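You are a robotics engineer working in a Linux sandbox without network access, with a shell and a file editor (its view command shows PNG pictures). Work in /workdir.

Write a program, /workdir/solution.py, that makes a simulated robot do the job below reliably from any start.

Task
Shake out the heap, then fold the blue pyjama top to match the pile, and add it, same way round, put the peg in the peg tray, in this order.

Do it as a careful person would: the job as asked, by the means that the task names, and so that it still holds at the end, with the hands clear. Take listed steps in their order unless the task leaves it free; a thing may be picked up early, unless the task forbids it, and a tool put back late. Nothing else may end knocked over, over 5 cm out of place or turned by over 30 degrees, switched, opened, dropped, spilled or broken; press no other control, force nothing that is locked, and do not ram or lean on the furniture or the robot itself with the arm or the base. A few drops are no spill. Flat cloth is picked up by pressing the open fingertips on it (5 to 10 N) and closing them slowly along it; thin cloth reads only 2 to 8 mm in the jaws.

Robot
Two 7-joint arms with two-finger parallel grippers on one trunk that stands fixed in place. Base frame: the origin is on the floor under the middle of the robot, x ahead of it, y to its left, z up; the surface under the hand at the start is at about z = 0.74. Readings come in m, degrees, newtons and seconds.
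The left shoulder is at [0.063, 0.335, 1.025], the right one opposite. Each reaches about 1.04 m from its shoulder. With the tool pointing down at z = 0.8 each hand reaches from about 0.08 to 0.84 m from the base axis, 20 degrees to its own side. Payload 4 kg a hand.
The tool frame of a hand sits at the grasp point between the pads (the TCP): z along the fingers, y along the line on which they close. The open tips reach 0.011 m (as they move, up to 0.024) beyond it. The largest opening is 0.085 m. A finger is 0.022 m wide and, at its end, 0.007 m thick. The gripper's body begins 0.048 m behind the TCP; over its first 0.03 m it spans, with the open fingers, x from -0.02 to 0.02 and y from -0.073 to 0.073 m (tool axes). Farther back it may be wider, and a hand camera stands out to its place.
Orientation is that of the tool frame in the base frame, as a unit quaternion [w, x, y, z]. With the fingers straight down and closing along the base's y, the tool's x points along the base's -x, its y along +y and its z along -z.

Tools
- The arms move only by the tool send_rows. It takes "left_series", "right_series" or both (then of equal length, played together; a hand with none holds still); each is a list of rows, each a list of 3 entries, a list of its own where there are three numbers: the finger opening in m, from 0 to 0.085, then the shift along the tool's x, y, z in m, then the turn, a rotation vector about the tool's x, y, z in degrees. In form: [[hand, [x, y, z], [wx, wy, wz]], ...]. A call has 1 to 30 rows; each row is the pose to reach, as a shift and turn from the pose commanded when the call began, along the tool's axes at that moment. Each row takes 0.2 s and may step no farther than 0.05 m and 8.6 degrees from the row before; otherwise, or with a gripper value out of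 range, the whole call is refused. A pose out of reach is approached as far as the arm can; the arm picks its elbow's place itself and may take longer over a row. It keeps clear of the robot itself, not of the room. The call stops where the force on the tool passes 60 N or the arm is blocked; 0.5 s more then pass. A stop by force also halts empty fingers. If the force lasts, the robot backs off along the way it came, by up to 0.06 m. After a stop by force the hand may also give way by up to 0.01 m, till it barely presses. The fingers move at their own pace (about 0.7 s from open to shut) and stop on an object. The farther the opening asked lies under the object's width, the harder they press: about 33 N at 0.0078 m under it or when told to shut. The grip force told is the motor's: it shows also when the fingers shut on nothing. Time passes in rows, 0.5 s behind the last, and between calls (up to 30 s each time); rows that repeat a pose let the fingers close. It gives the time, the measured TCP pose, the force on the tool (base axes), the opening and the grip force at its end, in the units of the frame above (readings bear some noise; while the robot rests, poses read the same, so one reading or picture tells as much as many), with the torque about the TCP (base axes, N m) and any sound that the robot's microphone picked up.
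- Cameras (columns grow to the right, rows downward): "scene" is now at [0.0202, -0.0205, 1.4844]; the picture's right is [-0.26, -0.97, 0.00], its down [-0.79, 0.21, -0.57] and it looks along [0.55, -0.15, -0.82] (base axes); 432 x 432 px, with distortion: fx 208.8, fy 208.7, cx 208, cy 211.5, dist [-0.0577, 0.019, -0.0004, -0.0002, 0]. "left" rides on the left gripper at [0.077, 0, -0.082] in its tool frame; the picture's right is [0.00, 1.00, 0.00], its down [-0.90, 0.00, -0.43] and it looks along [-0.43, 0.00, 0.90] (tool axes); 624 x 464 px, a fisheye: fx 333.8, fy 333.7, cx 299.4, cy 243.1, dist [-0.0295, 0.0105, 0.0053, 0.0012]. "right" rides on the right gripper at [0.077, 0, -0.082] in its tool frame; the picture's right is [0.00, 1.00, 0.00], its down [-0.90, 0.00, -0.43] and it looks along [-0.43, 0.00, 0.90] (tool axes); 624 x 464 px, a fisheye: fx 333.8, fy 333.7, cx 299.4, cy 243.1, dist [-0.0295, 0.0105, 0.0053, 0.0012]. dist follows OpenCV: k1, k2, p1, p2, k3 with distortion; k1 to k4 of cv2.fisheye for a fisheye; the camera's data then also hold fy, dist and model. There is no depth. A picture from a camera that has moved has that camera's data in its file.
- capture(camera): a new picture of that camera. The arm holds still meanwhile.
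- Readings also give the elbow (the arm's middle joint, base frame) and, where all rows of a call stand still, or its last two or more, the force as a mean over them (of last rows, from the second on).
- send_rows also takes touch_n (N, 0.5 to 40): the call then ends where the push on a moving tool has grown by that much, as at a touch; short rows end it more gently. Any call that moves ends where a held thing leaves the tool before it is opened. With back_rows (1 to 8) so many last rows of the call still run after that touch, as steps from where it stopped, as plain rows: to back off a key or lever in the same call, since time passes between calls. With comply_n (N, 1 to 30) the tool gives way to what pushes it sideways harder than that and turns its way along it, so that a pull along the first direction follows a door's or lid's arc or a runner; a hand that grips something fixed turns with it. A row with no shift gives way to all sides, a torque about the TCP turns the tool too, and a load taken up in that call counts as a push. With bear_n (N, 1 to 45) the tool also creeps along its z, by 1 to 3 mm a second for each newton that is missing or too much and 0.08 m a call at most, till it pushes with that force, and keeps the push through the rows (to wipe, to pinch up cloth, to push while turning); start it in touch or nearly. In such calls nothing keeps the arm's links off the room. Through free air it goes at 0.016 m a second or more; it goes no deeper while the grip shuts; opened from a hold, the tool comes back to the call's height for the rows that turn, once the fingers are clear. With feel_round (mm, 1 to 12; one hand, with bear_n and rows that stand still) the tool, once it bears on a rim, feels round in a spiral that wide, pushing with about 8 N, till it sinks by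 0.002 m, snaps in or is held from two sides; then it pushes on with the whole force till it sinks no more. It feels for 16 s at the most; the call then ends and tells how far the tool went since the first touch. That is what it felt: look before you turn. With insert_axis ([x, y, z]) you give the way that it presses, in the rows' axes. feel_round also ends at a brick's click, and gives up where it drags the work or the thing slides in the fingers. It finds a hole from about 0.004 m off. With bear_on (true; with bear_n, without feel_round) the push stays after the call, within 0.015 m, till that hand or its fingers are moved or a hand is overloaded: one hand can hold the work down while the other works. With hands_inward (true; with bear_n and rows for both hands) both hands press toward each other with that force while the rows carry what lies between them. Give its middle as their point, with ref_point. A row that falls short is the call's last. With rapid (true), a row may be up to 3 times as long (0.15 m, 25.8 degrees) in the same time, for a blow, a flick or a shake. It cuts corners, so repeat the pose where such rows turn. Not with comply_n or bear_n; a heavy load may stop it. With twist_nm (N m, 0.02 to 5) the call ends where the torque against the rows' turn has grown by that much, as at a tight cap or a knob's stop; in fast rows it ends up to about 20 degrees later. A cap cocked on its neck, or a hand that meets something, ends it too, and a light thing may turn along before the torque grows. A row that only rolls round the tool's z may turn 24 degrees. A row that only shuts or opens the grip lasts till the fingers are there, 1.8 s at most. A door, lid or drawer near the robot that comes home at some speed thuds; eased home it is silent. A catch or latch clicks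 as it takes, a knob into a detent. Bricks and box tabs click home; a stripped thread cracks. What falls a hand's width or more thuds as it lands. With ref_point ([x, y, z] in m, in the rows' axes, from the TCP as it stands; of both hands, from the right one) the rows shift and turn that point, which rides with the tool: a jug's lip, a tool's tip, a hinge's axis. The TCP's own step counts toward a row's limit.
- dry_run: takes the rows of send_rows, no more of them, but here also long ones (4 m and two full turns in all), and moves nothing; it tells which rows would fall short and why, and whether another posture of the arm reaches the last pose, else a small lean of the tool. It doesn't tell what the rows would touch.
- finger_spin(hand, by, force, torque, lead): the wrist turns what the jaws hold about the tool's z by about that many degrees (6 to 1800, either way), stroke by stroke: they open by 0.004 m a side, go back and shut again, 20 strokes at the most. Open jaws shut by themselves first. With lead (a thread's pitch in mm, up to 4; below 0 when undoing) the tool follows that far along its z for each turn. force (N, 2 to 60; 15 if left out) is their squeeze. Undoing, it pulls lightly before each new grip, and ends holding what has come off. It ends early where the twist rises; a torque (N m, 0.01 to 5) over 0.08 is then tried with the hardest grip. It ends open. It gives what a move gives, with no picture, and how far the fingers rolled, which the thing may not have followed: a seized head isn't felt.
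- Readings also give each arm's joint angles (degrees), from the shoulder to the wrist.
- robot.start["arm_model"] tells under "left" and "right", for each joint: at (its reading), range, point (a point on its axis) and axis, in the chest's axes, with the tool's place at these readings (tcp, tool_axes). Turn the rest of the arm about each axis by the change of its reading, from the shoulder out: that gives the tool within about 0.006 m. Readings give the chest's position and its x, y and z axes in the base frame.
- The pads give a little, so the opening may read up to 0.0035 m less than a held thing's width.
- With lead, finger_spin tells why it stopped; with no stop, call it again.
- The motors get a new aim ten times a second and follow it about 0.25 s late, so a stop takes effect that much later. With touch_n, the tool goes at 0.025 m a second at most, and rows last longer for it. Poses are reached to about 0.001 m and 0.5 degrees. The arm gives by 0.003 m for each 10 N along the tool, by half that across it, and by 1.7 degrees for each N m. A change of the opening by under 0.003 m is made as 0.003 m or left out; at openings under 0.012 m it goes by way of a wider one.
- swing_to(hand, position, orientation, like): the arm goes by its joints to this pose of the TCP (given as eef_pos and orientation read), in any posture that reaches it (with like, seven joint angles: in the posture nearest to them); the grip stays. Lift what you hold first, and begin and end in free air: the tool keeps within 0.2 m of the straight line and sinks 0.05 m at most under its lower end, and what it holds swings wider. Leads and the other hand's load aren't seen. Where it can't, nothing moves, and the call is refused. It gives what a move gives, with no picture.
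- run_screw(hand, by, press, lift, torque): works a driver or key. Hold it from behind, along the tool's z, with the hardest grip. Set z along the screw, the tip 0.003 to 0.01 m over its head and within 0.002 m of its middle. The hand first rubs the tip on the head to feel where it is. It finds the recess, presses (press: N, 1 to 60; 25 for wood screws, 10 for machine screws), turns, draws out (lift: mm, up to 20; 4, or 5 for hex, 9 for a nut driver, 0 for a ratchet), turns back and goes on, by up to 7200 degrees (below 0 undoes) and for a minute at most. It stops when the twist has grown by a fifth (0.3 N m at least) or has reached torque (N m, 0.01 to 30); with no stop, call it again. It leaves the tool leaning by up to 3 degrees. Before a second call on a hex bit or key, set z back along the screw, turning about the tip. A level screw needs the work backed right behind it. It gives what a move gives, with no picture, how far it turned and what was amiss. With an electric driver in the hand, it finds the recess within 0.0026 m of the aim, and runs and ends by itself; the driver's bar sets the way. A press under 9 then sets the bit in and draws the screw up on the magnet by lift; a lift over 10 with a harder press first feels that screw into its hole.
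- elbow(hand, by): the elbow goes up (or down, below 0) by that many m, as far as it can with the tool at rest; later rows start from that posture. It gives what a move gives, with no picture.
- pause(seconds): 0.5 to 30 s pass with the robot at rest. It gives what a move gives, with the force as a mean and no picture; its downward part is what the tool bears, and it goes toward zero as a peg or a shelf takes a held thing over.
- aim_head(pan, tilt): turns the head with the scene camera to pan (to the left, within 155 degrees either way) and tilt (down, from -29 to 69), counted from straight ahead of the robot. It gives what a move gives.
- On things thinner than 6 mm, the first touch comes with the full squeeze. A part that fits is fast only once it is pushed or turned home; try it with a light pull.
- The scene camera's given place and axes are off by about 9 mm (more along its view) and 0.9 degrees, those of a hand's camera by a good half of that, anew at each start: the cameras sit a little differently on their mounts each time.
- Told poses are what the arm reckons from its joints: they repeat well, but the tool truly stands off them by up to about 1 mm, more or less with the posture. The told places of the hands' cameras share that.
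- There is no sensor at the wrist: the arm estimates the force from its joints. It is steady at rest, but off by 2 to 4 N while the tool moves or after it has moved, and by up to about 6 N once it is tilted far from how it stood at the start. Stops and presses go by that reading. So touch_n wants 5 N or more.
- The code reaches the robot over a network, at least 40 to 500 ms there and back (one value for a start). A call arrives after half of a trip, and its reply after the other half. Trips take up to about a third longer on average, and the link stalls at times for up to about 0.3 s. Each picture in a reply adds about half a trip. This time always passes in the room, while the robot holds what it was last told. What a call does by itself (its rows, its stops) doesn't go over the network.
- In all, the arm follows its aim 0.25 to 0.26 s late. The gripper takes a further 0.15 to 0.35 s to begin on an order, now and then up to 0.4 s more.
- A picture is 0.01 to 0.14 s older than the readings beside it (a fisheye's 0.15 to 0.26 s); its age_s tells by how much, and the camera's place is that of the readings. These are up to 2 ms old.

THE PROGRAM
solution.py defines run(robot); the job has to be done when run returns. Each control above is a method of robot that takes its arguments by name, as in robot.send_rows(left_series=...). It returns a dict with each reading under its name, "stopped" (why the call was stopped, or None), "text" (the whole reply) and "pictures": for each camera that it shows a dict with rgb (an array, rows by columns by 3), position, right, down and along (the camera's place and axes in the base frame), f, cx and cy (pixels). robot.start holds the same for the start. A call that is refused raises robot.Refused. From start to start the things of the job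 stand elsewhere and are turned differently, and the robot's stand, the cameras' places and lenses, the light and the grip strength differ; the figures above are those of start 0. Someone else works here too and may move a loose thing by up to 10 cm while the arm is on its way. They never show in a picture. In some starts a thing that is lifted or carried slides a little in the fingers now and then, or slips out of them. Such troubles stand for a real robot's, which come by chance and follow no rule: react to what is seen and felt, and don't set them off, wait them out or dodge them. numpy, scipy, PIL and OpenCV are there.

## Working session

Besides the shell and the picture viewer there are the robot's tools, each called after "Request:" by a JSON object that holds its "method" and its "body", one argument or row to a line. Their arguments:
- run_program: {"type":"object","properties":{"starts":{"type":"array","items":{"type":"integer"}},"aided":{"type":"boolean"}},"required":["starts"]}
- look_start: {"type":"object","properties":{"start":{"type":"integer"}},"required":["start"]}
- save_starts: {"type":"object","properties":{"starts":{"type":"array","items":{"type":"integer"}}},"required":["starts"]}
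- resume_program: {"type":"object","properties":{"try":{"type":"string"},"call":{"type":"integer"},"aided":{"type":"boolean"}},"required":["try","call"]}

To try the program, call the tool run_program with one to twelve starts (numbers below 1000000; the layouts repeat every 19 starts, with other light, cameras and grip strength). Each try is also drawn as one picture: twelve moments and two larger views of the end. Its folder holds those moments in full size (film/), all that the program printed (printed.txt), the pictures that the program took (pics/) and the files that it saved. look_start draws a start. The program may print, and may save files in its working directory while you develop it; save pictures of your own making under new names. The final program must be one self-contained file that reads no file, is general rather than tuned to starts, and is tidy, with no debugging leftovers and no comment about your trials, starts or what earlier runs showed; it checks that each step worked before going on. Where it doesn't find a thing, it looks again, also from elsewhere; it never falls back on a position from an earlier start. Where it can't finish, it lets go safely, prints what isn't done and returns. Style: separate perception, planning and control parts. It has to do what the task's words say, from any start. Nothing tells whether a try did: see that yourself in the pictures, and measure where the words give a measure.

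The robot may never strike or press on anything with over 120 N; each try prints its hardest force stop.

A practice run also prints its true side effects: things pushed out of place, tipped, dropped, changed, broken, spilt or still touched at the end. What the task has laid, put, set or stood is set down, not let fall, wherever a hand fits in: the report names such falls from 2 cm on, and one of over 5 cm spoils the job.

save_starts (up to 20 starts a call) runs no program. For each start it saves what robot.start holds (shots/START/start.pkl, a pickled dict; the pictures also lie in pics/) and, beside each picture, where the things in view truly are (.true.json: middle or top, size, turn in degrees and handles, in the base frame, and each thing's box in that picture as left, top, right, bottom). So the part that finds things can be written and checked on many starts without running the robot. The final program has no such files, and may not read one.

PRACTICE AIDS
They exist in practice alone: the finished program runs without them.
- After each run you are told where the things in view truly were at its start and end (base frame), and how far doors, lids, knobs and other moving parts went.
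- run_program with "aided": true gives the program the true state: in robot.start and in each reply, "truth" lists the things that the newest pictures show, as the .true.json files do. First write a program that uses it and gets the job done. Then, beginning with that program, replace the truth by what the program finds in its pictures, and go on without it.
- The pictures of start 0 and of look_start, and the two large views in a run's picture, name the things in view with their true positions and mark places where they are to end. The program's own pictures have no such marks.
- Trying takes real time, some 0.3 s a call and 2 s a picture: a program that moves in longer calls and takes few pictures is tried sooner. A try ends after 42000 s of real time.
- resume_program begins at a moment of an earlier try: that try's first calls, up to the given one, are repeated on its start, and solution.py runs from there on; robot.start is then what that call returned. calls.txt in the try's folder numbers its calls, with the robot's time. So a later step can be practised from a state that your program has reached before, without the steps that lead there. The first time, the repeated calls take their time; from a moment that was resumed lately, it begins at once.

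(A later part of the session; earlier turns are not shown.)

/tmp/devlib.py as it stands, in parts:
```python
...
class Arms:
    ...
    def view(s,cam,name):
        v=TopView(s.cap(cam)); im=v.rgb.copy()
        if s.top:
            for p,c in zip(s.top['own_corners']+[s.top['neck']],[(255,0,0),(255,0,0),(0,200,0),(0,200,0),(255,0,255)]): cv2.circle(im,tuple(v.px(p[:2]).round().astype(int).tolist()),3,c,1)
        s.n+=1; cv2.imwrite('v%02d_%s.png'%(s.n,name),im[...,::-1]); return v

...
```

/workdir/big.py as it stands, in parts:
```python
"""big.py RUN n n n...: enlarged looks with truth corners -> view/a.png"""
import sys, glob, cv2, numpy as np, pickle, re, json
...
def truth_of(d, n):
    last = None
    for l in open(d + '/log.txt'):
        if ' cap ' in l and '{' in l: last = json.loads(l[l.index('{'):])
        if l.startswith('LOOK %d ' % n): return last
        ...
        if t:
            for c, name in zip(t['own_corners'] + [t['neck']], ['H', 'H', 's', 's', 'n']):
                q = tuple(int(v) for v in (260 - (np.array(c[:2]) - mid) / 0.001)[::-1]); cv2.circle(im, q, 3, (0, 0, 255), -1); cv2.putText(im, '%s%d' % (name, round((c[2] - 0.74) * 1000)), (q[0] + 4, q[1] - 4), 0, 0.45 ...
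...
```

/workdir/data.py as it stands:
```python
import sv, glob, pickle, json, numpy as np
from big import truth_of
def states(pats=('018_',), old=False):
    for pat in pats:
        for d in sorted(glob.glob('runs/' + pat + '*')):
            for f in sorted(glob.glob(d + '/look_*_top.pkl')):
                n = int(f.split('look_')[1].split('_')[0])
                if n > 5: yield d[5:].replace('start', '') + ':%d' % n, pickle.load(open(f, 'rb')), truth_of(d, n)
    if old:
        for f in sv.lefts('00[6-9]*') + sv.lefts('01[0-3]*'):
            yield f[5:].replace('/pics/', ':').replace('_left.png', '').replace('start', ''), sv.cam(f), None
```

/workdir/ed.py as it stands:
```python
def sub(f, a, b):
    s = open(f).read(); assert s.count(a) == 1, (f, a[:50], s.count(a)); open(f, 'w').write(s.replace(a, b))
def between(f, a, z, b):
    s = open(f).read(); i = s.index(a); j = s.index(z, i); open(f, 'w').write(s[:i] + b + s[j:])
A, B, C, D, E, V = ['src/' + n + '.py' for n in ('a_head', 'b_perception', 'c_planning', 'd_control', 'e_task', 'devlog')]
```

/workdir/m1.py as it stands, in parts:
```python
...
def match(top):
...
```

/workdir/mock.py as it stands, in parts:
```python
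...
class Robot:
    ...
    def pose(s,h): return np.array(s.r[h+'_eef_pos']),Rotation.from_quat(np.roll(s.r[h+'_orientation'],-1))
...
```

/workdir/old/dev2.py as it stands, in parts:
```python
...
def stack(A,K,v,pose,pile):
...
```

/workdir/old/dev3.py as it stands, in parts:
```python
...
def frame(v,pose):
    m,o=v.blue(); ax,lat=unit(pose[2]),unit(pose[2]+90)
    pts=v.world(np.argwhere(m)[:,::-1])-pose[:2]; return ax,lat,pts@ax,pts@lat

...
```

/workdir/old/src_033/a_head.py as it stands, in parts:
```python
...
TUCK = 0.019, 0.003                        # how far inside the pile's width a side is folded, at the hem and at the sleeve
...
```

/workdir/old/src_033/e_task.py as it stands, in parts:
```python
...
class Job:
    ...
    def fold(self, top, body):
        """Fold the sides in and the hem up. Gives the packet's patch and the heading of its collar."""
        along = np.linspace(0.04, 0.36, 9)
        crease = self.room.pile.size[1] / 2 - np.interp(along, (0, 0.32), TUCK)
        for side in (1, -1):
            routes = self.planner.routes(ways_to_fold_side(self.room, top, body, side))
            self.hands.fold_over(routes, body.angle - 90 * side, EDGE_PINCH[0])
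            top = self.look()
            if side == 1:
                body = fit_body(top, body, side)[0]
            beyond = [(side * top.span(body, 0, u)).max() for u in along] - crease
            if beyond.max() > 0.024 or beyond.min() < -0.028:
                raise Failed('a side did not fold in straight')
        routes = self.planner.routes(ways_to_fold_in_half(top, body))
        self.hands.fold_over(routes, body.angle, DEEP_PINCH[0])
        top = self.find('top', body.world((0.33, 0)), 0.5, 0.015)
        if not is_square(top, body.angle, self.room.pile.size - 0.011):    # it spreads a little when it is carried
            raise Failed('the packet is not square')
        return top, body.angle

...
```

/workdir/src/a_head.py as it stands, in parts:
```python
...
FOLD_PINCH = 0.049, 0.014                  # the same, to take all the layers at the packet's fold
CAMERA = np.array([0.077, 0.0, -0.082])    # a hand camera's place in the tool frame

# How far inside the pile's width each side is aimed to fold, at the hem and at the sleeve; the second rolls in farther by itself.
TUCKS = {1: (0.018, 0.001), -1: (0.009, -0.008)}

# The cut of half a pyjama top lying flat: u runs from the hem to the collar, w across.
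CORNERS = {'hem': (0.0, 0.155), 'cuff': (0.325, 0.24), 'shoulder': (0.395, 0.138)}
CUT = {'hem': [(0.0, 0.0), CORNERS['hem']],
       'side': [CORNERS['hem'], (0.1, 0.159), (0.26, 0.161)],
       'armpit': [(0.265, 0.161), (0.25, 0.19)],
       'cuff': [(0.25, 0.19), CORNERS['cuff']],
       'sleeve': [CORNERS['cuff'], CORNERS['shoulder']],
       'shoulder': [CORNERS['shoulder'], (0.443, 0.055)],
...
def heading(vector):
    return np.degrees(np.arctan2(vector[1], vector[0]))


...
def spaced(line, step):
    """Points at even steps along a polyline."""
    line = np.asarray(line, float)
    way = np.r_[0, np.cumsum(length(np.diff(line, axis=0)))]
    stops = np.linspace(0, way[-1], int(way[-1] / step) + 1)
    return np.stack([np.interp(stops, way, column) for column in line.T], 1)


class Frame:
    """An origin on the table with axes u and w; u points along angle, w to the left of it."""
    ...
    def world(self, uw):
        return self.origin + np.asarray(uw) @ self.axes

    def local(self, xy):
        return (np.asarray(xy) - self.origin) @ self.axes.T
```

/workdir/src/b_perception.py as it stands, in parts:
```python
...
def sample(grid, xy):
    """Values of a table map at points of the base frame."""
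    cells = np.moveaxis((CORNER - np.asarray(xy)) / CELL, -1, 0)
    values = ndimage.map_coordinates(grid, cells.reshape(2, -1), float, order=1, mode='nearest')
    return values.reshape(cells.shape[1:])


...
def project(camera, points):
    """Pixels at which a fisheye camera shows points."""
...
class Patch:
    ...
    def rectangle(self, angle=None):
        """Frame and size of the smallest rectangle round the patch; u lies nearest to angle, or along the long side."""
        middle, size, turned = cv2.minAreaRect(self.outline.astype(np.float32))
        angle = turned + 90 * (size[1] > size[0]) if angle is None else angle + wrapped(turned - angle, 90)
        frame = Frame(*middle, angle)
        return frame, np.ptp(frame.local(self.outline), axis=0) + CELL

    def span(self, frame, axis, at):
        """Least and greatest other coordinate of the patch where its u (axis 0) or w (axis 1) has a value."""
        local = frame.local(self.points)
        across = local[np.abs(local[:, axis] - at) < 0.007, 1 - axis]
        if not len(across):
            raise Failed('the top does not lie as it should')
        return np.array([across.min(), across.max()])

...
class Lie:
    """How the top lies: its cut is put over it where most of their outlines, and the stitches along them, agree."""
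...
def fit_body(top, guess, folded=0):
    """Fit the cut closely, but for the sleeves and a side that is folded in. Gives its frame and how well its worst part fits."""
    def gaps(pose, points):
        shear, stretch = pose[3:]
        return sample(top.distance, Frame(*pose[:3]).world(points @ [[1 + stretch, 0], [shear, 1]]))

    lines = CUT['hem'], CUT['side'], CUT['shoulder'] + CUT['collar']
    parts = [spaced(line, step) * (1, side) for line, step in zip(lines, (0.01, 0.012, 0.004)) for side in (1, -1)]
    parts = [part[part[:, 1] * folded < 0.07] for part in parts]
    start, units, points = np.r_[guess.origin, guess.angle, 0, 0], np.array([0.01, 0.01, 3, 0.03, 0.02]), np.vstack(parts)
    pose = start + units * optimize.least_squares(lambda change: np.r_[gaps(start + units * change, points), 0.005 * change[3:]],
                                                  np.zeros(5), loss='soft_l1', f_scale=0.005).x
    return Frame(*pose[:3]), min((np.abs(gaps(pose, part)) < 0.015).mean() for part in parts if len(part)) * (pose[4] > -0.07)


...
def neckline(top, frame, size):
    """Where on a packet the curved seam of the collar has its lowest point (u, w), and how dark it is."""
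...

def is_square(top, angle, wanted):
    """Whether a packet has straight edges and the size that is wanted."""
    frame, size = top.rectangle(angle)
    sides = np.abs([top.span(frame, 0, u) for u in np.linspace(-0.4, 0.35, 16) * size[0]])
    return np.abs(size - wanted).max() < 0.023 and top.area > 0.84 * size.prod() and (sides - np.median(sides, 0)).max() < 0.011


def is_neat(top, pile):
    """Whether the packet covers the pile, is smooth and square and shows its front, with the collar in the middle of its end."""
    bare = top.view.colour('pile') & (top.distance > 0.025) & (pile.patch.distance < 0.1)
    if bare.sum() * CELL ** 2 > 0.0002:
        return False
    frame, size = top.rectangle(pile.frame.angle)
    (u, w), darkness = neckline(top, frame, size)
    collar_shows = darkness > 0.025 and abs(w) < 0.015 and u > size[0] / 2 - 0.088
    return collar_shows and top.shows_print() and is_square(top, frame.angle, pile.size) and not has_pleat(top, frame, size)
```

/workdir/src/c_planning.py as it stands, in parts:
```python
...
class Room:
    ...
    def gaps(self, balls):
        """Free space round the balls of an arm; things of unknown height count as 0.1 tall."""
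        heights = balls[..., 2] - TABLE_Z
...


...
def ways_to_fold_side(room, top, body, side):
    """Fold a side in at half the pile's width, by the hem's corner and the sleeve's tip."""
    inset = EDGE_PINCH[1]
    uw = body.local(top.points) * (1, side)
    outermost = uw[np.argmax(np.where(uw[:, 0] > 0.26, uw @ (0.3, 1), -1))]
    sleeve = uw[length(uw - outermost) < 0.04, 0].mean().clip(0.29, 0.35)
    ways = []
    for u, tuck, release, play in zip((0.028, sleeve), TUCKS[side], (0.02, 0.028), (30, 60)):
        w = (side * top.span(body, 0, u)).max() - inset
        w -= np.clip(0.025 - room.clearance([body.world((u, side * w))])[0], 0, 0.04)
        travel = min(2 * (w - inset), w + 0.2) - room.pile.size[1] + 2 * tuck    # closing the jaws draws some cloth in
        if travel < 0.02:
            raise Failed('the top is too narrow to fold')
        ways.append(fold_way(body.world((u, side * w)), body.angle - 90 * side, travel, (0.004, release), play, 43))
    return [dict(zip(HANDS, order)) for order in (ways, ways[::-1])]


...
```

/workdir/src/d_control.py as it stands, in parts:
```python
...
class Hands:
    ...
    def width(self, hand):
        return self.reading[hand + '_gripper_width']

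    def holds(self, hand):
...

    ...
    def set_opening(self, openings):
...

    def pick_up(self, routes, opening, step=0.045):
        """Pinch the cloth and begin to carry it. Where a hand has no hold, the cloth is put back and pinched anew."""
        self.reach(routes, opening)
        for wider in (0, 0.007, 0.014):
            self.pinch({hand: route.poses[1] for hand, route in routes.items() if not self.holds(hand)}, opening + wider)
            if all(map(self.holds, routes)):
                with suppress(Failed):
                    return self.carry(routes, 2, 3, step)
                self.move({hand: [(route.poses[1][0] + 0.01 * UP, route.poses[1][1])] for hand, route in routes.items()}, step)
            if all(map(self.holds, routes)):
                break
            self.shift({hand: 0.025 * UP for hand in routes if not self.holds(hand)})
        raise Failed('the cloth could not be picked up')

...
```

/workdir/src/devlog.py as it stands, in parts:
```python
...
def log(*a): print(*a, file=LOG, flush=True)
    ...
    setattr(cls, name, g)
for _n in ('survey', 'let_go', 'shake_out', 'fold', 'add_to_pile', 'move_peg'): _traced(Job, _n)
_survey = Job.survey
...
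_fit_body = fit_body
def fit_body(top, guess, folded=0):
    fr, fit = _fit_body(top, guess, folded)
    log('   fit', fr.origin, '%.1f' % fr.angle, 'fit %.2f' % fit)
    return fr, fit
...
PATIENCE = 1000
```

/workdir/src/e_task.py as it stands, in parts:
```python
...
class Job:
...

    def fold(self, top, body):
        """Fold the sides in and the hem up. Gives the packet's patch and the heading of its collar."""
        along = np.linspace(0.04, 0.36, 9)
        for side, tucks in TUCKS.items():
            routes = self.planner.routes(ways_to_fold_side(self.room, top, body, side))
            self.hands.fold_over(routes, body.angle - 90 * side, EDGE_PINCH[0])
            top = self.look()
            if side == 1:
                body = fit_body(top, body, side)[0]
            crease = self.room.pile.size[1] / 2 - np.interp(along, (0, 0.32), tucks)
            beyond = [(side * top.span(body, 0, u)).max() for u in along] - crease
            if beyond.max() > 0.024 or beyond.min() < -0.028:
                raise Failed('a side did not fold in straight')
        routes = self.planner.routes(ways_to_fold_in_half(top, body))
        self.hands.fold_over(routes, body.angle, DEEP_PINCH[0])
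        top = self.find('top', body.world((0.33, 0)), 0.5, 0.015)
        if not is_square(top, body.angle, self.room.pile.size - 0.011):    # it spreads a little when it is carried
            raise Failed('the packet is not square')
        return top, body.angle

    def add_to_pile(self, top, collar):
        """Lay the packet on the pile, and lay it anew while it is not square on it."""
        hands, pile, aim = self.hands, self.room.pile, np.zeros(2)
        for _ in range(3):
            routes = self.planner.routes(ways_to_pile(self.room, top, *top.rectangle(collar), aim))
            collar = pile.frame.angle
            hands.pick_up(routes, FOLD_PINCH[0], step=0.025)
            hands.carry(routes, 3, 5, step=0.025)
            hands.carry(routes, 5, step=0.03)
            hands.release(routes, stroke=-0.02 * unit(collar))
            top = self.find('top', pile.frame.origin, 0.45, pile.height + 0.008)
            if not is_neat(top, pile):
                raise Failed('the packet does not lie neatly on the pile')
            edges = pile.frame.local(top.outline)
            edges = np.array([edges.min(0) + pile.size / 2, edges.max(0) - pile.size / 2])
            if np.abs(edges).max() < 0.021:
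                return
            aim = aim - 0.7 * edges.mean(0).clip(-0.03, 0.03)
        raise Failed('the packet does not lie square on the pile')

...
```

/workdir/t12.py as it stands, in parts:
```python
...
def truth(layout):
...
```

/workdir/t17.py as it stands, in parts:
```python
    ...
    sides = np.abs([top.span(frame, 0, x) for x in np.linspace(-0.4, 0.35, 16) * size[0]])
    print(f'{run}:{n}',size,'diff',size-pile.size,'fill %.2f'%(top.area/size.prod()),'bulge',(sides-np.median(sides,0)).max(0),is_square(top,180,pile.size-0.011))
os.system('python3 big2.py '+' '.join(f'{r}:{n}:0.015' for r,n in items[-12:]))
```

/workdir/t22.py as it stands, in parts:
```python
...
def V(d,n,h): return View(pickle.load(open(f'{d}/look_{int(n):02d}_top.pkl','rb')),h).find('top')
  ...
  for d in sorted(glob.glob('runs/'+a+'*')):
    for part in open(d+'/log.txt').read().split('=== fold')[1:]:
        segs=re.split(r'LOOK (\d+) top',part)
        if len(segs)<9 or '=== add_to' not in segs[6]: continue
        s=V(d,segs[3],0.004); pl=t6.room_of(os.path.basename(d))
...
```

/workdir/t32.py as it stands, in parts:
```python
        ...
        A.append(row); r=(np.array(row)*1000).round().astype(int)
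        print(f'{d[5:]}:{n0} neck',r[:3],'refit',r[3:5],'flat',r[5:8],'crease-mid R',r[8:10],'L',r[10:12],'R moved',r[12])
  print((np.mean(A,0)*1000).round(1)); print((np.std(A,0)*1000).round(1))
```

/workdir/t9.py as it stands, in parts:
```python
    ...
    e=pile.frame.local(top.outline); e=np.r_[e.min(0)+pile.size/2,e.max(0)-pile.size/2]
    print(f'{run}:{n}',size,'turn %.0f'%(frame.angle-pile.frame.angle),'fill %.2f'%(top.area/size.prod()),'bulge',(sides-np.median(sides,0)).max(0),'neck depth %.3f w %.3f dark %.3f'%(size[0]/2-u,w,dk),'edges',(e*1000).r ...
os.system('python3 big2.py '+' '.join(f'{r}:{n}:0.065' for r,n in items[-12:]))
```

```bash
cd /workdir && cat > t34.py <<'E'
"""true neck offset against the measured one, on the pile; and on the flat top"""
from sv import *
import t6,re,os
from big import truth_of
from t22 import V
A=[]
for a in sys.argv[1:]:
  for d in sorted(glob.glob('runs/'+a+'*')):
    on=False
    for l in open(d+'/log.txt'):
        if l.startswith('==='): on='add_to_pile' in l
        m=re.match(r'LOOK (\d+) top',l)
        if on and m:
            n=m.group(1); top=V(d,n,0.057); frame,size=top.rectangle(0); (u,w),dk=neckline(top,frame,size)
            t=frame.local(truth_of(d,int(n))['neck'][:2]); chest=np.mean([top.span(frame,0,x) for x in (0.03,0.045,0.06)])
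            A.append((w*1000,t[1]*1000,chest*1000,f'{d[5:]}:{n}'))
for a in sorted(A): print('seen %4.0f true %4.0f chest mid %3.0f %s'%a)
E
python3 t34.py 027 028 033 037
```

```text
seen  -40 true  -39 chest mid  -3 037_start90:14
seen  -30 true  -23 chest mid  -5 028_start54:13
seen  -28 true  -33 chest mid  -3 028_start66:14
seen  -24 true  -21 chest mid  -1 028_start56:16
seen  -24 true  -11 chest mid  -0 037_start92:27
seen  -18 true  -15 chest mid  -0 037_start90:25
seen  -16 true   -1 chest mid  -2 028_start69:24
seen  -16 true    9 chest mid  -2 028_start69:15
seen  -14 true  -12 chest mid  -0 037_start95:13
seen  -12 true  -12 chest mid   0 028_start59:15
seen  -12 true   -9 chest mid  -0 037_start96:16
seen  -12 true   -9 chest mid  -3 027_start48:15
seen  -12 true    7 chest mid  -4 033_start73:16
seen  -10 true  -12 chest mid   0 033_start76:17
seen  -10 true   -5 chest mid  -1 037_start89:14
seen  -10 true   -2 chest mid  -0 028_start68:17
seen   -8 true   -8 chest mid   0 037_start93:17
seen   -6 true   -5 chest mid   0 033_start78:18
seen   -4 true  -10 chest mid  -1 028_start61:13
seen   -4 true   -8 chest mid  -1 037_start100:19
seen   -4 true   -6 chest mid  -0 033_start71:20
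seen   -4 true   -5 chest mid  -1 027_start46:14
seen   -4 true   -2 chest mid  -1 027_start44:35
seen   -2 true   -8 chest mid  -0 037_start91:12
seen   -2 true   -3 chest mid  -0 037_start99:27
seen   -2 true    2 chest mid   1 028_start55:14
seen    0 true  -12 chest mid   1 028_start66:23
seen    0 true   -8 chest mid  -0 037_start89:32
seen    0 true   -6 chest mid   0 037_start94:14
seen    0 true   -3 chest mid   0 028_start54:24
seen    0 true   -3 chest mid  -0 037_start98:13
seen    0 true   -2 chest mid  -2 033_start79:19
seen    0 true   10 chest mid  -0 028_start56:32
seen    2 true  -10 chest mid  -0 037_start97:30
seen    2 true   -3 chest mid  -3 028_start63:13
seen    2 true    1 chest mid   2 027_start41:14
seen    2 true    3 chest mid  -1 027_start51:16
seen    4 true   -1 chest mid   1 033_start75:15
seen    4 true    1 chest mid   0 027_start44:22
seen    4 true    5 chest mid   0 028_start58:13
seen    6 true   -6 chest mid   1 027_start50:15
seen    6 true   -5 chest mid  -1 027_start50:16
seen    6 true   -2 chest mid   0 028_start52:14
seen    6 true    8 chest mid  -0 033_start70:14
seen    8 true    5 chest mid   0 028_start62:14
seen   10 true    5 chest mid  -1 027_start45:15
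seen   12 true   -1 chest mid   0 027_start38:15
seen   18 true    8 chest mid   0 037_start97:18
seen   18 true   17 chest mid   0 037_start99:16
```

```bash
cd /workdir && cat > t35.py <<'E'
"""hem corners: left-positive offsets from the neck line, in the strip, the packet and on the pile"""
from sv import *
import re,os,t6
from big import truth_of
from t22 import V
for a in sys.argv[1:]:
  A=[]
  for d in sorted(glob.glob('runs/'+a+'*')):
    txt=open(d+'/log.txt').read(); parts=txt.split('=== fold')
    for pre,part in zip(parts,parts[1:]):
        segs=re.split(r'LOOK (\d+) top',part)
        if len(segs)<9 or '=== add_to' not in segs[6]: continue
        n0=re.findall(r'LOOK (\d+) top',pre)[-1]; c=np.array(truth_of(d,int(n0))['own_corners'][:2]); o=np.argsort(-c[:,1]); row=[]
        for n,h in ((segs[3],0.01),(segs[5],0.015),(segs[7],0.057)):
            p=V(d,n,h); t=truth_of(d,int(n)); k=np.array(t['neck'][:2]); fr,size=p.rectangle(heading(p.middle-k))
            u=fr.local(k)[0]+0.18; low=fr.world((u,p.span(fr,0,u).mean())); f=Frame(*k,heading(low-k))
            l=f.local(np.array(t['own_corners'])[o,:2]); row+=list(l[:,1]*(1 if h<0.05 else -1))
        row+=list(l[:,0])
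        L=segs[4].split('\n'); i=[j for j,l in enumerate(L) if 'bear_n' in l][-1]; W=re.findall(r' w0\.00(\d+)',L[i+2])
        L=segs[6].split('\n'); i=[j for j,l in enumerate(L) if 'bear_n' in l][-1]; W2=re.findall(r' w0\.00(\d+)',L[i+2])
        A.append(row); r=(np.array(row)*1000).round().astype(int); print(f'{d[5:]}:{segs[7]} strip',r[:2],'packet',r[2:4],'pile',r[4:6],'depth',r[6:],'hem bites',W,'carry',W2)
  print((np.median(A,0)*1000).round(1))
E
python3 t35.py 033 037
```

```text
033_start70:14 strip [41 26] packet [21  2] pile [16  0] depth [27 34] hem bites ['31', '31'] carry ['90', '86']
033_start71:20 strip [ 22 -10] packet [  1 -21] pile [ 39 -30] depth [30 30] hem bites ['40', '40'] carry ['76', '84']
033_start73:16 strip [46 27] packet [ 14 -19] pile [ 42 -37] depth [55 56] hem bites ['25', '40'] carry ['72', '47']
033_start75:15 strip [ 29 -15] packet [ 14 -33] pile [ 22 -52] depth [36 43] hem bites ['24', '24'] carry ['76', '76']
033_start76:17 strip [ 26 -16] packet [  1 -13] pile [ 52 -22] depth [30 36] hem bites ['30', '41'] carry ['67', '78']
033_start78:18 strip [ 20 -26] packet [ -3 -38] pile [ 23 -45] depth [12 31] hem bites ['50', '36'] carry ['79', '83']
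033_start79:19 strip [37  7] packet [33 -8] pile [33 -6] depth [35 63] hem bites ['36', '40'] carry ['80', '76']
[ 29.3  -9.6  13.6 -19.4  33.1 -29.8  30.1  35.8]
037_start100:19 strip [ 14 -19] packet [21 -5] pile [ 56 -43] depth [56 44] hem bites ['36', '45'] carry ['67', '67']
037_start89:14 strip [34 15] packet [ 14 -16] pile [ 65 -17] depth [52 36] hem bites ['35', '29'] carry ['59', '79']
037_start89:32 strip [  5 -31] packet [  9 -20] pile [ 40 -46] depth [53 55] hem bites ['33', '29'] carry ['64', '59']
037_start90:14 strip [20 11] packet [  5 -22] pile [113 -23] depth [84 53] hem bites ['53', '33'] carry ['23', '73']
037_start90:25 strip [26 -4] packet [  4 -34] pile [ 48 -42] depth [51 40] hem bites ['26', '33'] carry ['76', '53']
037_start91:12 strip [ 22 -56] packet [ 30 -43] pile [ 52 -30] depth [30 43] hem bites ['31', '31'] carry ['77', '60']
037_start92:27 strip [ 46 -15] packet [ 42 -23] pile [ 74 -24] depth [50 31] hem bites ['27', '20'] carry ['68', '72']
037_start93:17 strip [10 -4] packet [ 5 -9] pile [ 49 -34] depth [32 27] hem bites ['31', '68'] carry ['73', '75']
037_start94:14 strip [ -5 -34] packet [21 -9] pile [ 24 -46] depth [55 48] hem bites ['30', '27'] carry ['65', '72']
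037_start95:13 strip [ 27 -16] packet [45  8] pile [58 -1] depth [43 30] hem bites ['56', '40'] carry ['76', '76']
037_start96:16 strip [39  8] packet [ 18 -12] pile [ 49 -33] depth [47 38] hem bites ['36', '75'] carry ['69', '72']
037_start97:18 strip [73  0] packet [ 54 -40] pile [ 49 -44] depth [22 35] hem bites ['78', '37'] carry ['70', '67']
037_start97:30 strip [ 34 -35] packet [ 61 -24] pile [ 53 -41] depth [27 37] hem bites ['37', '37'] carry ['70', '81']
037_start98:13 strip [20 -7] packet [ 18 -17] pile [ 45 -29] depth [43 40] hem bites ['40', '33'] carry ['79', '73']
037_start99:16 strip [54 13] packet [ 16 -15] pile [ 21 -55] depth [36 51] hem bites ['30', '34'] carry ['72', '65']
037_start99:27 strip [ 12 -18] packet [ 30 -16] pile [ 20 -38] depth [41 63] hem bites ['42', '42'] carry ['76', '65']
[ 23.8 -11.1  19.7 -16.9  49.  -36.1  45.3  39.7]
```

```bash
cd /workdir && cat > t36.py <<'E'
"""collar centring against the true neck"""
from sv import *
import re,os,t6
from big import truth_of
from t22 import V
items=[]
for a in ('027','028','033','037'):
  for d in sorted(glob.glob('runs/'+a+'*')):
    txt=open(d+'/log.txt').read(); parts=txt.split('=== fold')
    for pre,part in zip(parts,parts[1:]):
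        segs=re.split(r'LOOK (\d+) top',part)
        if len(segs)<5 or '===' in segs[0]+segs[2]: continue
        items.append((d,re.findall(r'LOOK (\d+) top',pre)[-1],segs[1]))
def centred(top, body, reach):
    line=np.vstack([spaced(CUT['shoulder']+CUT['collar'],0.002)*(1,s) for s in (1,-1)]); line=line[np.abs(line[:,1])<reach]
    ch=np.array(list(product(np.arange(-0.03,0.031,0.001),np.arange(-0.04,0.021,0.002),np.arange(-0.3,0.31,0.05))))
    pts=np.stack([line[:,0]+ch[:,1:2]+ch[:,2:]*line[:,1],line[:,1]+ch[:,:1]],-1)
    return ch[np.abs(sample(top.distance,body.world(pts))).clip(0,0.008).mean(1).argmin(),0]
A=[]
for d,n0,n1 in items:
    flat=V(d,n0,0.004); body=fit_body(flat,Lie(flat).frame)[0]; half=V(d,n1,0.004); b2=fit_body(half,body,1)[0]; row=[]
    for n,p,b in ((n0,flat,body),(n1,half,b2)):
        t=b.local(truth_of(d,int(n))['neck'][:2])[1]; row+=[t]+[t-centred(p,b,r) for r in (0.065,0.08)]
    A.append(row); print(d[5:],n0,(np.array(row)*1000).round().astype(int))
print(np.mean(A,0)*1000,np.std(A,0)*1000)
E
python3 t36.py | tail -45
```

```text
028_start54 8 [  0 -14  -2  -5  -9  -7]
028_start54 19 [1 0 2 1 1 2]
028_start55 9 [-6  2  2 -5 -5 -5]
028_start56 11 [10 -1 15  1 12 12]
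028_start56 27 [  1   5   5 -18   5   5]
028_start58 8 [ 1  2  2 -1 -5 -5]
028_start59 10 [ -1   6   6 -11 -22 -22]
028_start61 8 [ 2 -3 -3  1  3  9]
028_start62 9 [ 1 -1 -1  0  1  1]
028_start63 8 [ -7 -12 -12  -7  -6  -2]
028_start66 9 [-3 -6 -6 -2 -2 -2]
028_start66 18 [-3  5  0 -1 -3  4]
028_start68 12 [ -5 -11  -6  -7  -3  -3]
028_start69 10 [  2  -6  -5  -9 -10 -10]
028_start69 19 [-20   2 -16 -24   0   0]
033_start70 9 [ -5   8   8 -18   6   6]
033_start71 15 [2 1 1 3 1 1]
033_start72 14 [ 3 17 18 -4 -3 18]
033_start73 11 [-13 -24  -4 -22 -22  -1]
033_start74 10 [-1  1  2 -2 -3  2]
033_start75 10 [-1  0  0  0 -3 -2]
033_start76 12 [ 1 -2 -2  1 -1 -1]
033_start78 13 [ 0 -4 -4 -1 -1  1]
033_start79 14 [-2  1  1  0  3  3]
033_start83 9 [14  9 13  5 13 -1]
033_start85 8 [ 1 -2 -2  0 -3 -3]
037_start100 14 [4 0 1 5 2 2]
037_start89 9 [-10  -6 -10  -8  -5  -7]
037_start89 27 [ 5  1 11 -3 -2 -2]
037_start90 9 [-7 -5 -5 -6 -1  0]
037_start90 20 [ 3  0  0 -6 -5 -5]
037_start91 7 [-6  3  3 -8  0 -2]
037_start92 9 [-14  12  14 -12 -16 -16]
037_start92 22 [-2  4  4 -8  5  6]
037_start93 12 [-5  4 -2 -7  0 -3]
037_start94 9 [-3 -3 -3  2 -2 -2]
037_start95 8 [-2 -2 -2 -2  0 -2]
037_start96 11 [-4  3  3 -5 -6 -7]
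037_start96 25 [ 2  2  2  2 -2 -2]
037_start97 13 [ -6  14  14 -10  14 -16]
037_start97 25 [ 3  5  5 -1  5  5]
037_start98 8 [-2 -9 -9 -7  2  1]
037_start99 11 [-12  11  11 -25 -26 -26]
037_start99 22 [ 2 -3 -4 -1 -1 -3]
[-1.704  0.222  1.648 -4.697 -0.697 -1.142] [6.615 8.037 7.341 7.088 8.947 9.486]
```

```bash
cd /workdir && cat big.py | head -20; cat > t37.py <<'E'
"""collars of the flat tops beside those on the pile"""
from sv import *
import re,os,t6
from big import truth_of
from t22 import V
ims=[]
def crop(top,fr,u0,h,truth,flip):
    uw=np.stack(np.meshgrid(u0-np.arange(130)*0.0007,flip*(np.arange(380)-190)*0.0007,indexing='ij'),-1)
    cam=top.view.camera; px_=project(cam,np.dstack([fr.world(uw),np.full(uw.shape[:2],0.74+h)])).astype(np.float32)
    im=cv2.remap(cam['rgb'],px_,None,cv2.INTER_CUBIC)[...,::-1].copy(); im=np.clip((im.astype(float)-40)*1.35,0,255).astype(np.uint8); im[:20,190]=0
    t=fr.local(truth['neck'][:2]); cv2.circle(im,(int(190+flip*t[1]/0.0007),int((u0-t[0])/0.0007)),3,(0,0,255),-1); return im
for a in sys.argv[1:]:
  for d in sorted(glob.glob('runs/'+a+'*')):
    txt=open(d+'/log.txt').read(); parts=txt.split('=== fold')
    for pre,part in zip(parts,parts[1:]):
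        segs=re.split(r'LOOK (\d+) top',part)
        if len(segs)<9 or '=== add_to' not in segs[6]: continue
        n0=re.findall(r'LOOK (\d+) top',pre)[-1]; flat=V(d,n0,0.004); body=fit_body(flat,Lie(flat).frame)[0]
        p=V(d,segs[7],0.057); fr,size=p.rectangle(0)
        im=np.vstack([crop(flat,body,0.465,0.004,truth_of(d,int(n0)),1),crop(p,fr,size[0]/2+0.012,0.057,truth_of(d,int(segs[7])),-1),np.zeros((6,380,3),np.uint8)])
        cv2.putText(im,f'{d[5:]}:{n0}',(3,14),0,0.5,(0,0,255),1); ims.append(im)
while len(ims)%4: ims.append(ims[0]*0)
cv2.imwrite('view/a.png',np.vstack([np.hstack(ims[i:i+4]) for i in range(0,len(ims),4)]))
E
python3 t37.py 033 037
```

```text
"""big.py RUN n n n...: enlarged looks with truth corners -> view/a.png"""
import sys, glob, cv2, numpy as np, pickle, re, json
import sv
def truth_of(d, n):
    last = None
    for l in open(d + '/log.txt'):
        if ' cap ' in l and '{' in l: last = json.loads(l[l.index('{'):])
        if l.startswith('LOOK %d ' % n): return last
def fine(cam, mid, cell=0.001, size=520, h=0.008):
    xy = mid + (size / 2 - np.indices((size, size)).transpose(1, 2, 0)) * cell
    px = sv.project(cam, np.dstack([xy, np.full((size, size), 0.74 + h)])).astype(np.float32)
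    return cv2.remap(cam['rgb'], px, None, cv2.INTER_CUBIC)
if __name__ == '__main__':
    d = glob.glob('runs/' + sys.argv[1] + '*')[0]; ims = []
    for n in map(int, sys.argv[2:]):
        cam = pickle.load(open(glob.glob(d + '/look_%02d_*.pkl' % n)[0], 'rb'))
        p = sv.View(cam, 0.004).find('top'); mid = (p.outline.min(0) + p.outline.max(0)) / 2
        im = np.ascontiguousarray(fine(cam, mid)[..., ::-1]); im = np.clip((im.astype(float) - 40) * 1.35, 0, 255).astype(np.uint8)
        t = truth_of(d, n)
        if t:
```

View /workdir/view/a.png

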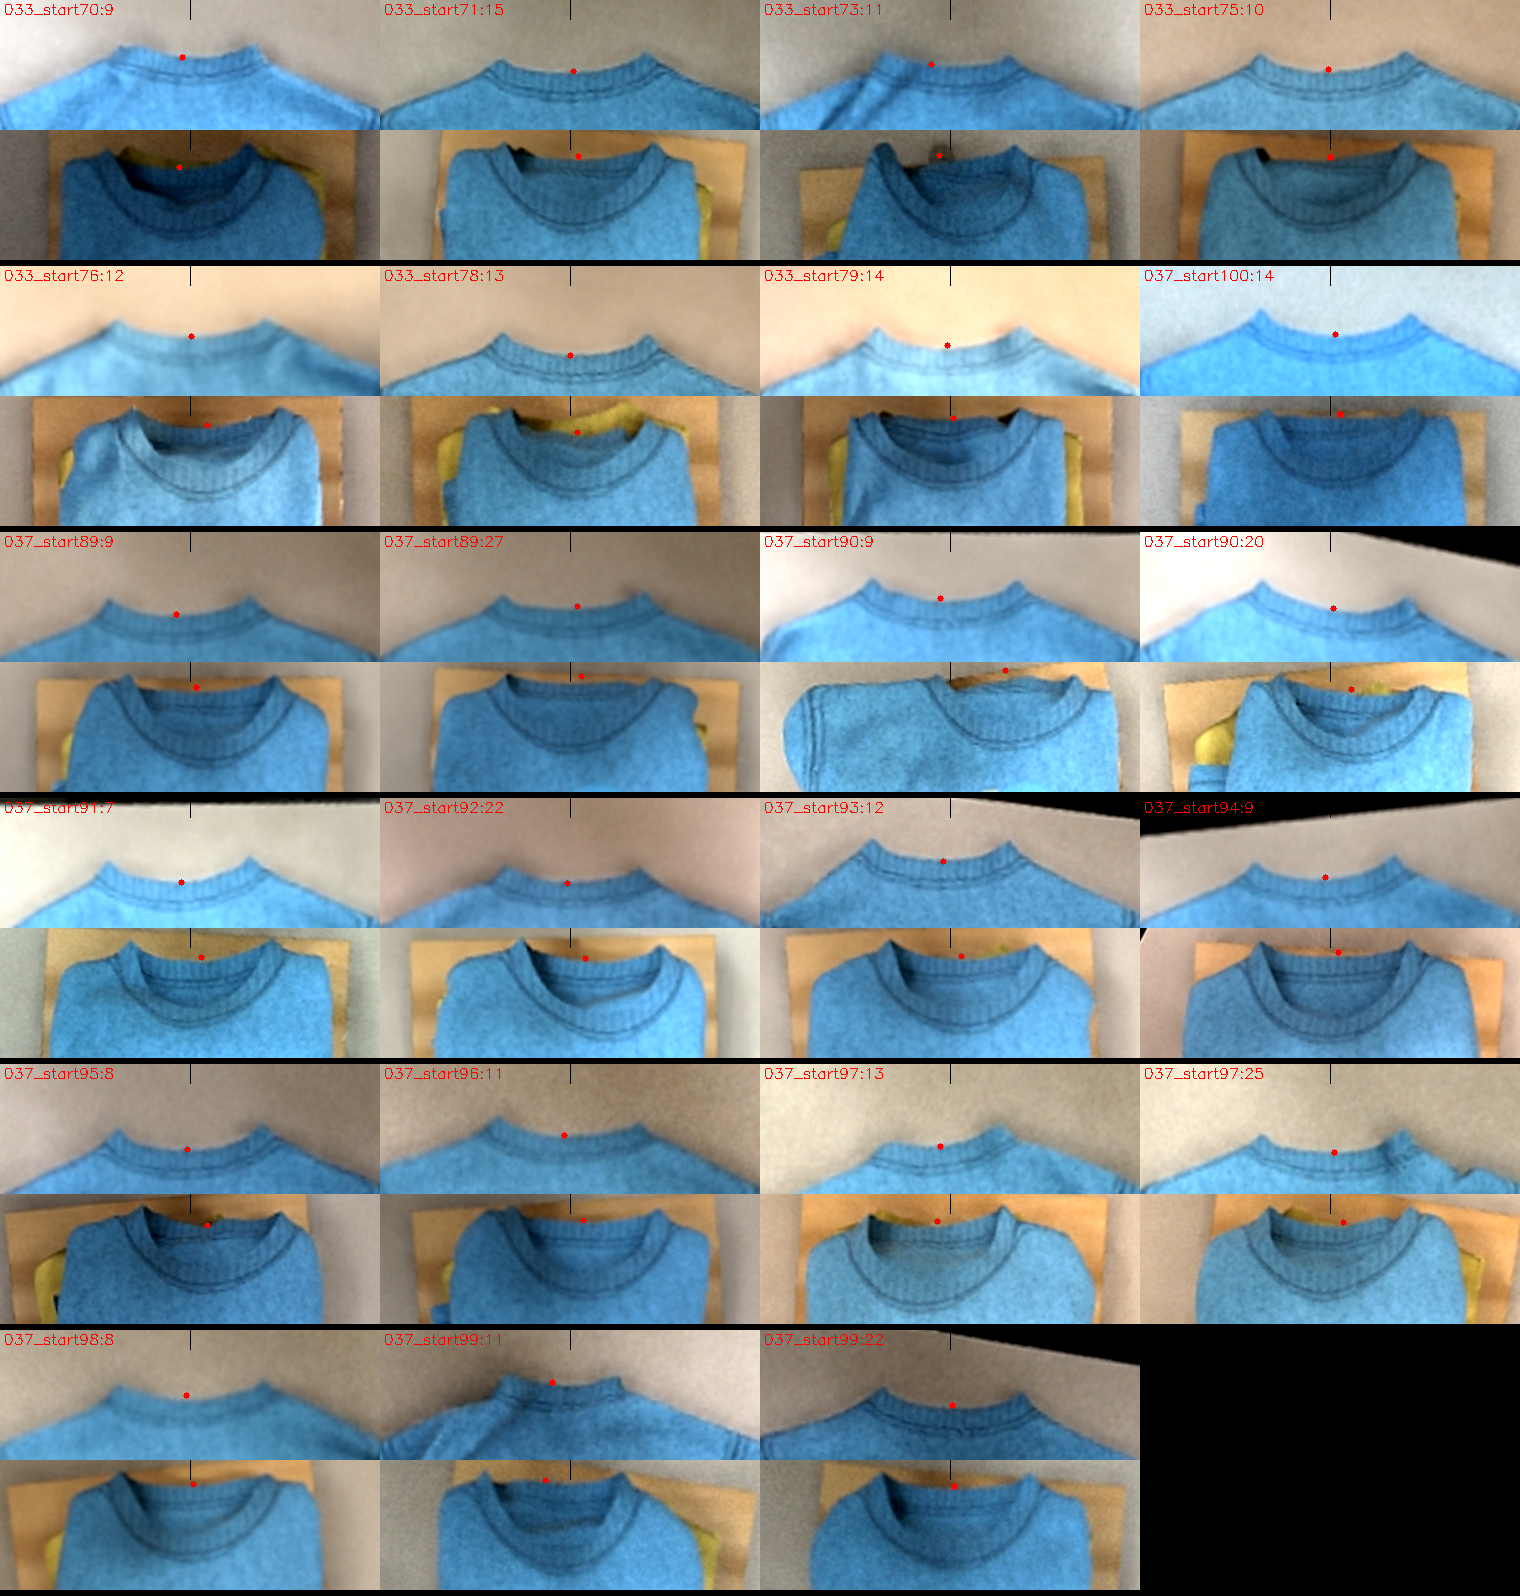

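```bash
cd /workdir && python3 - <<'E'
s=open('t36.py').read()
i=s.index('def centred'); j=s.index('A=[]')
s=s[:i]+'''def centred(top, body, k):
    uw=body.local(top.outline); uw=uw[np.abs(uw[:,1])<0.08]
    return np.mean([uw[np.argmax(np.where(uw[:,1]*s>0.02,uw@(1,k*s),-1)),1] for s in (1,-1)])
'''+s[j:].replace('(0.065,0.08)','(0.15,0.3)')
open('t36.py','w').write(s)
E
python3 t36.py | tail -55
```

```text
027_start38 10 [-1  4  5  4  4  4]
027_start41 9 [-21  -9  -9 -18  -5  -5]
027_start44 17 [14  0  0  2  0  1]
027_start44 30 [ 0 -1 -1 -3 -1 -2]
027_start45 10 [ -8 -28   0   7   9   8]
027_start46 9 [-1 -3 -2 -2 -1 -2]
027_start48 10 [-3 -3 -4 -3 -1 -2]
027_start50 10 [ 8 -6 -6 -9 -8 -8]
027_start51 11 [-2  1  0 -4  1  1]
028_start52 9 [ 3  0  0 -2 -1  0]
028_start54 8 [ 0 -6 -5 -5 -3 -4]
028_start54 19 [1 1 1 1 0 0]
028_start55 9 [-6  0  0 -5 -1 -2]
028_start56 11 [10  6  5  1  5  4]
028_start56 27 [  1  -3  -4 -18  -4  -4]
028_start58 8 [ 1 -2 -3 -1 -2 -2]
028_start59 10 [ -1 -15 -13 -11 -14 -13]
028_start61 8 [2 2 2 1 1 2]
028_start62 9 [ 1 -2 -2  0  0  0]
028_start63 8 [-7 -5 -5 -7 -3 -3]
028_start66 9 [-3 -1  0 -2 -1 -1]
028_start66 18 [-3  1  2 -1  0  1]
028_start68 12 [-5 -6 -7 -7 -2 -3]
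028_start69 10 [ 2 -5 -5 -9 -5 -4]
028_start69 19 [-20  -3  -3 -24  -4  -4]
033_start70 9 [ -5  -5  -3 -18  -5  -2]
033_start71 15 [2 0 0 3 1 2]
033_start72 14 [ 3  7  7 -4  8  7]
033_start73 11 [-13 -11 -11 -22 -10 -10]
033_start74 10 [-1  0  0 -2 -1 -1]
033_start75 10 [-1 -2 -2  0 -3 -3]
033_start76 12 [1 0 1 1 1 0]
033_start78 13 [ 0 -2 -2 -1 -1 -1]
033_start79 14 [-2  0  0  0 -1 -1]
033_start83 9 [14  4  4  5  4  4]
033_start85 8 [ 1 -2 -2  0 -2 -3]
037_start100 14 [4 0 0 5 1 1]
037_start89 9 [-10  -3  -3  -8  -3  -2]
037_start89 27 [ 5  4  4 -3  3  3]
037_start90 9 [-7 -2 -2 -6 -3 -3]
037_start90 20 [ 3  0 -1 -6  0 -1]
037_start91 7 [-6  1  1 -8  0  0]
037_start92 9 [-14  -5  -5 -12  -2  -3]
037_start92 22 [-2 -5 -4 -8 -4 -3]
037_start93 12 [-5  3  2 -7 -1  0]
037_start94 9 [-3  1  2  2  2  1]
037_start95 8 [-2 -1 -1 -2 -1 -1]
037_start96 11 [-4 -2 -2 -5 -1 -2]
037_start96 25 [ 2  1  0  2 -1  0]
037_start97 13 [ -6  -3  -2 -10  -3  -1]
037_start97 25 [ 3  3  2 -1  3  3]
037_start98 8 [-2 -4 -4 -7 -2 -2]
037_start99 11 [-12  -6  -5 -25  -8  -8]
037_start99 22 [ 2  2  1 -1  2  3]
[-1.704 -2.04  -1.47  -4.697 -1.186 -1.149] [6.615 5.321 3.706 7.088 3.849 3.687]
```

```bash
cd /workdir && python3 - <<'E'
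from ed import *
between(A,"\n# How far inside the pile's width each side","\n# The cut of half","")
sub(A,"CAMERA = np","TUCK = 0.019, -0.003                       # how far inside the pile's width a side is folded, at the hem and at the sleeve\nCAMERA = np")
sub(C,"zip((0.028, sleeve), TUCKS[side],","zip((0.028, sleeve), TUCK,")
sub(E,"""        for side, tucks in TUCKS.items():
""","""        crease = self.room.pile.size[1] / 2 - np.interp(along, (0, 0.32), TUCK)
        for side in (1, -1):
""")
sub(E,"""            crease = self.room.pile.size[1] / 2 - np.interp(along, (0, 0.32), tucks)
""","")
sub(B,"def fit_body(top",'''def collar_middle(top, body):
    """The point between the two tips of the collar of a top that lies flat."""
    u, w = body.local(top.outline).T
    return np.mean([top.outline[np.argmax((u + 0.3 * side * w) * (np.abs(side * w - 0.05) < 0.03))] for side in (1, -1)], 0)


def fit_body(top''')
sub(B,"""    return Frame(*pose[:3]), min((np.abs(gaps(pose, part)) < 0.015).mean() for part in parts if len(part)) * (pose[4] > -0.07)
""","""    fit = min((np.abs(gaps(pose, part)) < 0.015).mean() for part in parts if len(part)) * (pose[4] > -0.07)
    return Frame(*pose[:2], heading(collar_middle(top, Frame(*pose[:3])) - pose[:2])), fit
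""")
between(B,"def is_square(","    bare = ",'''def is_square(top, angle, wanted, leeway):
    """Whether a packet has straight edges and the size that is wanted; leeway is the share of the tolerances that it may use."""
    frame, size = top.rectangle(angle)
    sides = np.abs([top.span(frame, 0, u) for u in np.linspace(-0.4, 0.35, 16) * size[0]])
    sticking_out = (sides - np.median(sides, 0)).max()
    return np.abs(size - wanted).max() < leeway * OFF_PILE and sticking_out < leeway * STICKING_OUT and top.area > 0.84 * size.prod()


def is_neat(top, pile, leeway):
    """Whether the packet covers the pile, is smooth and square and shows its front, with the collar in the middle of its end."""
''')
sub(B,"abs(w) < 0.015 and u","abs(w) < leeway * OFF_MIDDLE and u")
sub(B,"is_square(top, frame.angle, pile.size) and","is_square(top, frame.angle, pile.size, leeway) and")
sub(A,"\n# The cut of half","""
# Tolerances of a neat packet: for its size and edges against the pile's, for what sticks out, and for the place of its collar.
OFF_PILE, STICKING_OUT, OFF_MIDDLE = 0.025, 0.015, 0.02

# The cut of half""")
sub(E,"self.room.pile.size - 0.011):","self.room.pile.size - 0.011, self.leeway()):")
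sub(E,"is_neat(top, pile):","is_neat(top, pile, self.leeway()):")
sub(E,"np.abs(edges).max() < 0.021","np.abs(edges).max() < self.leeway() * OFF_PILE")
sub(E,"    def fold(self, top, body):",'''    def leeway(self):
        """The share of the tolerances that a packet may use: less while there is time to fold it anew."""
        return np.interp(self.hands.reading['time_s'] / PATIENCE, (0.5, 0.9), (0.75, 0.95))

    def fold(self, top, body):''')
sub(D,'''    def pick_up(self, routes, opening, step=0.045):
        """Pinch the cloth and begin to carry it. Where a hand has no hold, the cloth is put back and pinched anew."""''',
'''    def pick_up(self, routes, opening, step=0.045, thinnest=0.0):
        """Pinch the cloth and begin to carry it. Where a hand has no hold, or too few layers, it pinches anew."""''')
sub(D,"""opening + wider)
            if all(""","""opening + wider)
            self.set_opening({hand: opening for hand in routes if self.holds(hand) and self.width(hand) < thinnest})
            if all(""")
sub(E,"hands.pick_up(routes, FOLD_PINCH[0], step=0.025)","hands.pick_up(routes, FOLD_PINCH[0], step=0.025, thinnest=0.0045)")
E
sed -n 18,45p src/a_head.py; grep -n "is_neat\|is_square" t*.py mock*.py src/devlog.py; sed -i 's/is_neat(top,pile)/is_neat(top,pile,0.75)/' t9.py; sed -i 's/pile.size-0.011)/pile.size-0.011,0.75)/' t17.py; grep -h -A0 "bear_n" /dev/null; python3 t29.py 027 028 033 | cut -c1-70
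```

```text
HANDS = ('left', 'right')
SIDE = {'left': 1, 'right': -1}
TABLE_Z = 0.74
UP = np.array([0.0, 0.0, 1.0])
OPEN = 0.085
TIP = 0.024                                # the nearly shut fingertips reach this far beyond the TCP
EDGE_PINCH = 0.028, 0.009                  # jaw opening, and distance inside the cloth's edge, to take just that edge
DEEP_PINCH = 0.034, 0.016                  # the same, to take all the layers of a folded edge
FOLD_PINCH = 0.049, 0.014                  # the same, to take all the layers at the packet's fold
TUCK = 0.019, -0.003                       # how far inside the pile's width a side is folded, at the hem and at the sleeve
CAMERA = np.array([0.077, 0.0, -0.082])    # a hand camera's place in the tool frame

# Tolerances of a neat packet: for its size and edges against the pile's, for what sticks out, and for the place of its collar.
OFF_PILE, STICKING_OUT, OFF_MIDDLE = 0.025, 0.015, 0.02

# The cut of half a pyjama top lying flat: u runs from the hem to the collar, w across.
CORNERS = {'hem': (0.0, 0.155), 'cuff': (0.325, 0.24), 'shoulder': (0.395, 0.138)}
CUT = {'hem': [(0.0, 0.0), CORNERS['hem']],
       'side': [CORNERS['hem'], (0.1, 0.159), (0.26, 0.161)],
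       'armpit': [(0.265, 0.161), (0.25, 0.19)],
       'cuff': [(0.25, 0.19), CORNERS['cuff']],
       'sleeve': [CORNERS['cuff'], CORNERS['shoulder']],
       'shoulder': [CORNERS['shoulder'], (0.443, 0.055)],
       'collar': [(0.443, 0.055), (0.432, 0.028), (0.43, 0.0)]}


class Failed(Exception):
t17.py:19:    print(f'{run}:{n}',size,'diff',size-pile.size,'fill %.2f'%(top.area/size.prod()),'bulge',(sides-np.median(sides,0)).max(0),is_square(top,180,pile.size-0.011))
t18.py:29:          t3.rectangle(180)[1],size,'fill %.2f'%(t4.area/size.prod()),is_neat(t4,pile),'top_z',[t['top_z'] for t in T[2:]])
t9.py:22:    print(f'{run}:{n}',size,'turn %.0f'%(frame.angle-pile.frame.angle),'fill %.2f'%(top.area/size.prod()),'bulge',(sides-np.median(sides,0)).max(0),'neck depth %.3f w %.3f dark %.3f'%(size[0]/2-u,w,dk),'edges',(e*1000).round().astype(int),is_neat(top,pile),'yellow',[int((top.view.colour('pile')&(top.distance>t)&(pile.patch.distance<0.1)).sum()) for t in (0.015,0.025,0.03)])
027_start38 ['7.2/7.2', '7.2/6.8', '7.2/6.8', '6.8/6.8'] table 44 pile
027_start41 ['7.6/6.4', '7.2/6.4', '7.2/6.4', '7.2/6.4'] table 54 pile
027_start44 ['7.6/8.7', '7.3/3.9', '7.3/3.9', '7.3/3.9'] table 49 pile
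027_start44 ['5.3/6.4', '5.3/6.4', '4.8/6.4', '4.8/5.9'] table 47 pile
027_start45 ['7.6/6.0', '6.8/4.8', '6.8/4.8', '6.8/4.8'] table 55 pile
027_start46 ['4.8/7.6', '4.4/7.2', '4.4/7.2', '4.4/6.8'] table 41 pile
027_start48 ['6.7/7.2', '6.7/6.7', '6.4/6.4', '6.4/6.4'] table 47 pile
027_start50 ['6.1/6.1', '4.8/4.8', '4.8/4.8', '4.5/4.8'] table 43 pile
027_start51 ['4.8/7.2', '4.8/6.7', '4.8/6.7', '4.5/6.7'] table 48 pile
028_start52 ['7.1/8.7', '6.8/8.4', '6.8/8.4', '6.8/8.4'] table 54 pile
028_start54 ['4.4/4.8', '4.4/4.4', '4.4/4.4', '4.0/4.4'] table 59 pile
028_start54 ['6.7/6.7', '6.3/6.3', '6.3/6.1', '6.3/6.1'] table 48 pile
028_start55 ['7.2/6.7', '6.7/6.5', '6.7/6.5', '6.7/6.5'] table 55 pile
028_start56 ['7.6/5.9', '6.4/5.6', '5.9/5.6', '5.3/5.6'] table 59 pile
028_start56 ['7.6/8.4', '6.7/7.6', '6.4/7.3', '6.4/7.6'] table 49 pile
028_start58 ['8.8/4.7', '5.7/4.4', '5.7/4.4', '5.7/3.9'] table 44 pile
028_start59 ['6.8/6.4', '6.4/5.9', '5.9/5.9', '5.9/5.9'] table 47 pile
028_start61 ['6.2/7.4', '4.7/6.2', '4.7/6.2', '4.7/6.2'] table 49 pile
028_start62 ['6.1/7.2', '6.1/4.0', '5.8/3.6', '5.8/3.6'] table 40 pile
028_start63 ['6.2/4.7', '5.1/4.3', '5.1/4.3', '5.1/4.3'] table 43 pile
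028_start66 ['4.3/7.4', '3.9/7.0', '3.5/7.0', '3.5/7.0'] table 45 pile
028_start66 ['6.2/6.2', '5.1/5.1', '5.1/5.1', '4.7/4.7'] table 47 pile
028_start68 ['6.7/8.0', '6.5/7.5', '6.0/7.5', '6.5/7.5'] table 42 pile
028_start69 ['5.3/7.9', '4.8/6.7', '4.8/6.7', '4.3/6.7'] table 49 pile
028_start69 ['6.7/7.2', '5.5/6.5', '5.3/6.5', '4.8/6.5'] table 60 pile
033_start70 ['9.4/9.0', '9.0/8.6', '9.0/8.6', '8.6/8.6'] table 48 pile
033_start71 ['8.0/8.8', '7.6/8.4', '7.6/8.4', '7.6/8.4'] table 42 pile
033_start73 ['7.6/6.5', '7.2/4.7', '7.2/4.7', '7.2/4.7'] table 49 pile
033_start75 ['7.9/7.6', '7.6/7.6', '7.6/7.6', '7.6/7.2'] table 50 pile
033_start76 ['7.8/8.1', '7.0/7.8', '6.7/7.8', '6.7/7.8'] table 43 pile
033_start78 ['9.4/8.3', '8.3/8.3', '7.9/8.3', '7.9/7.9'] table 53 pile
033_start79 ['8.0/8.0', '8.0/7.6', '8.0/7.6', '7.6/7.6'] table 56 pile
```

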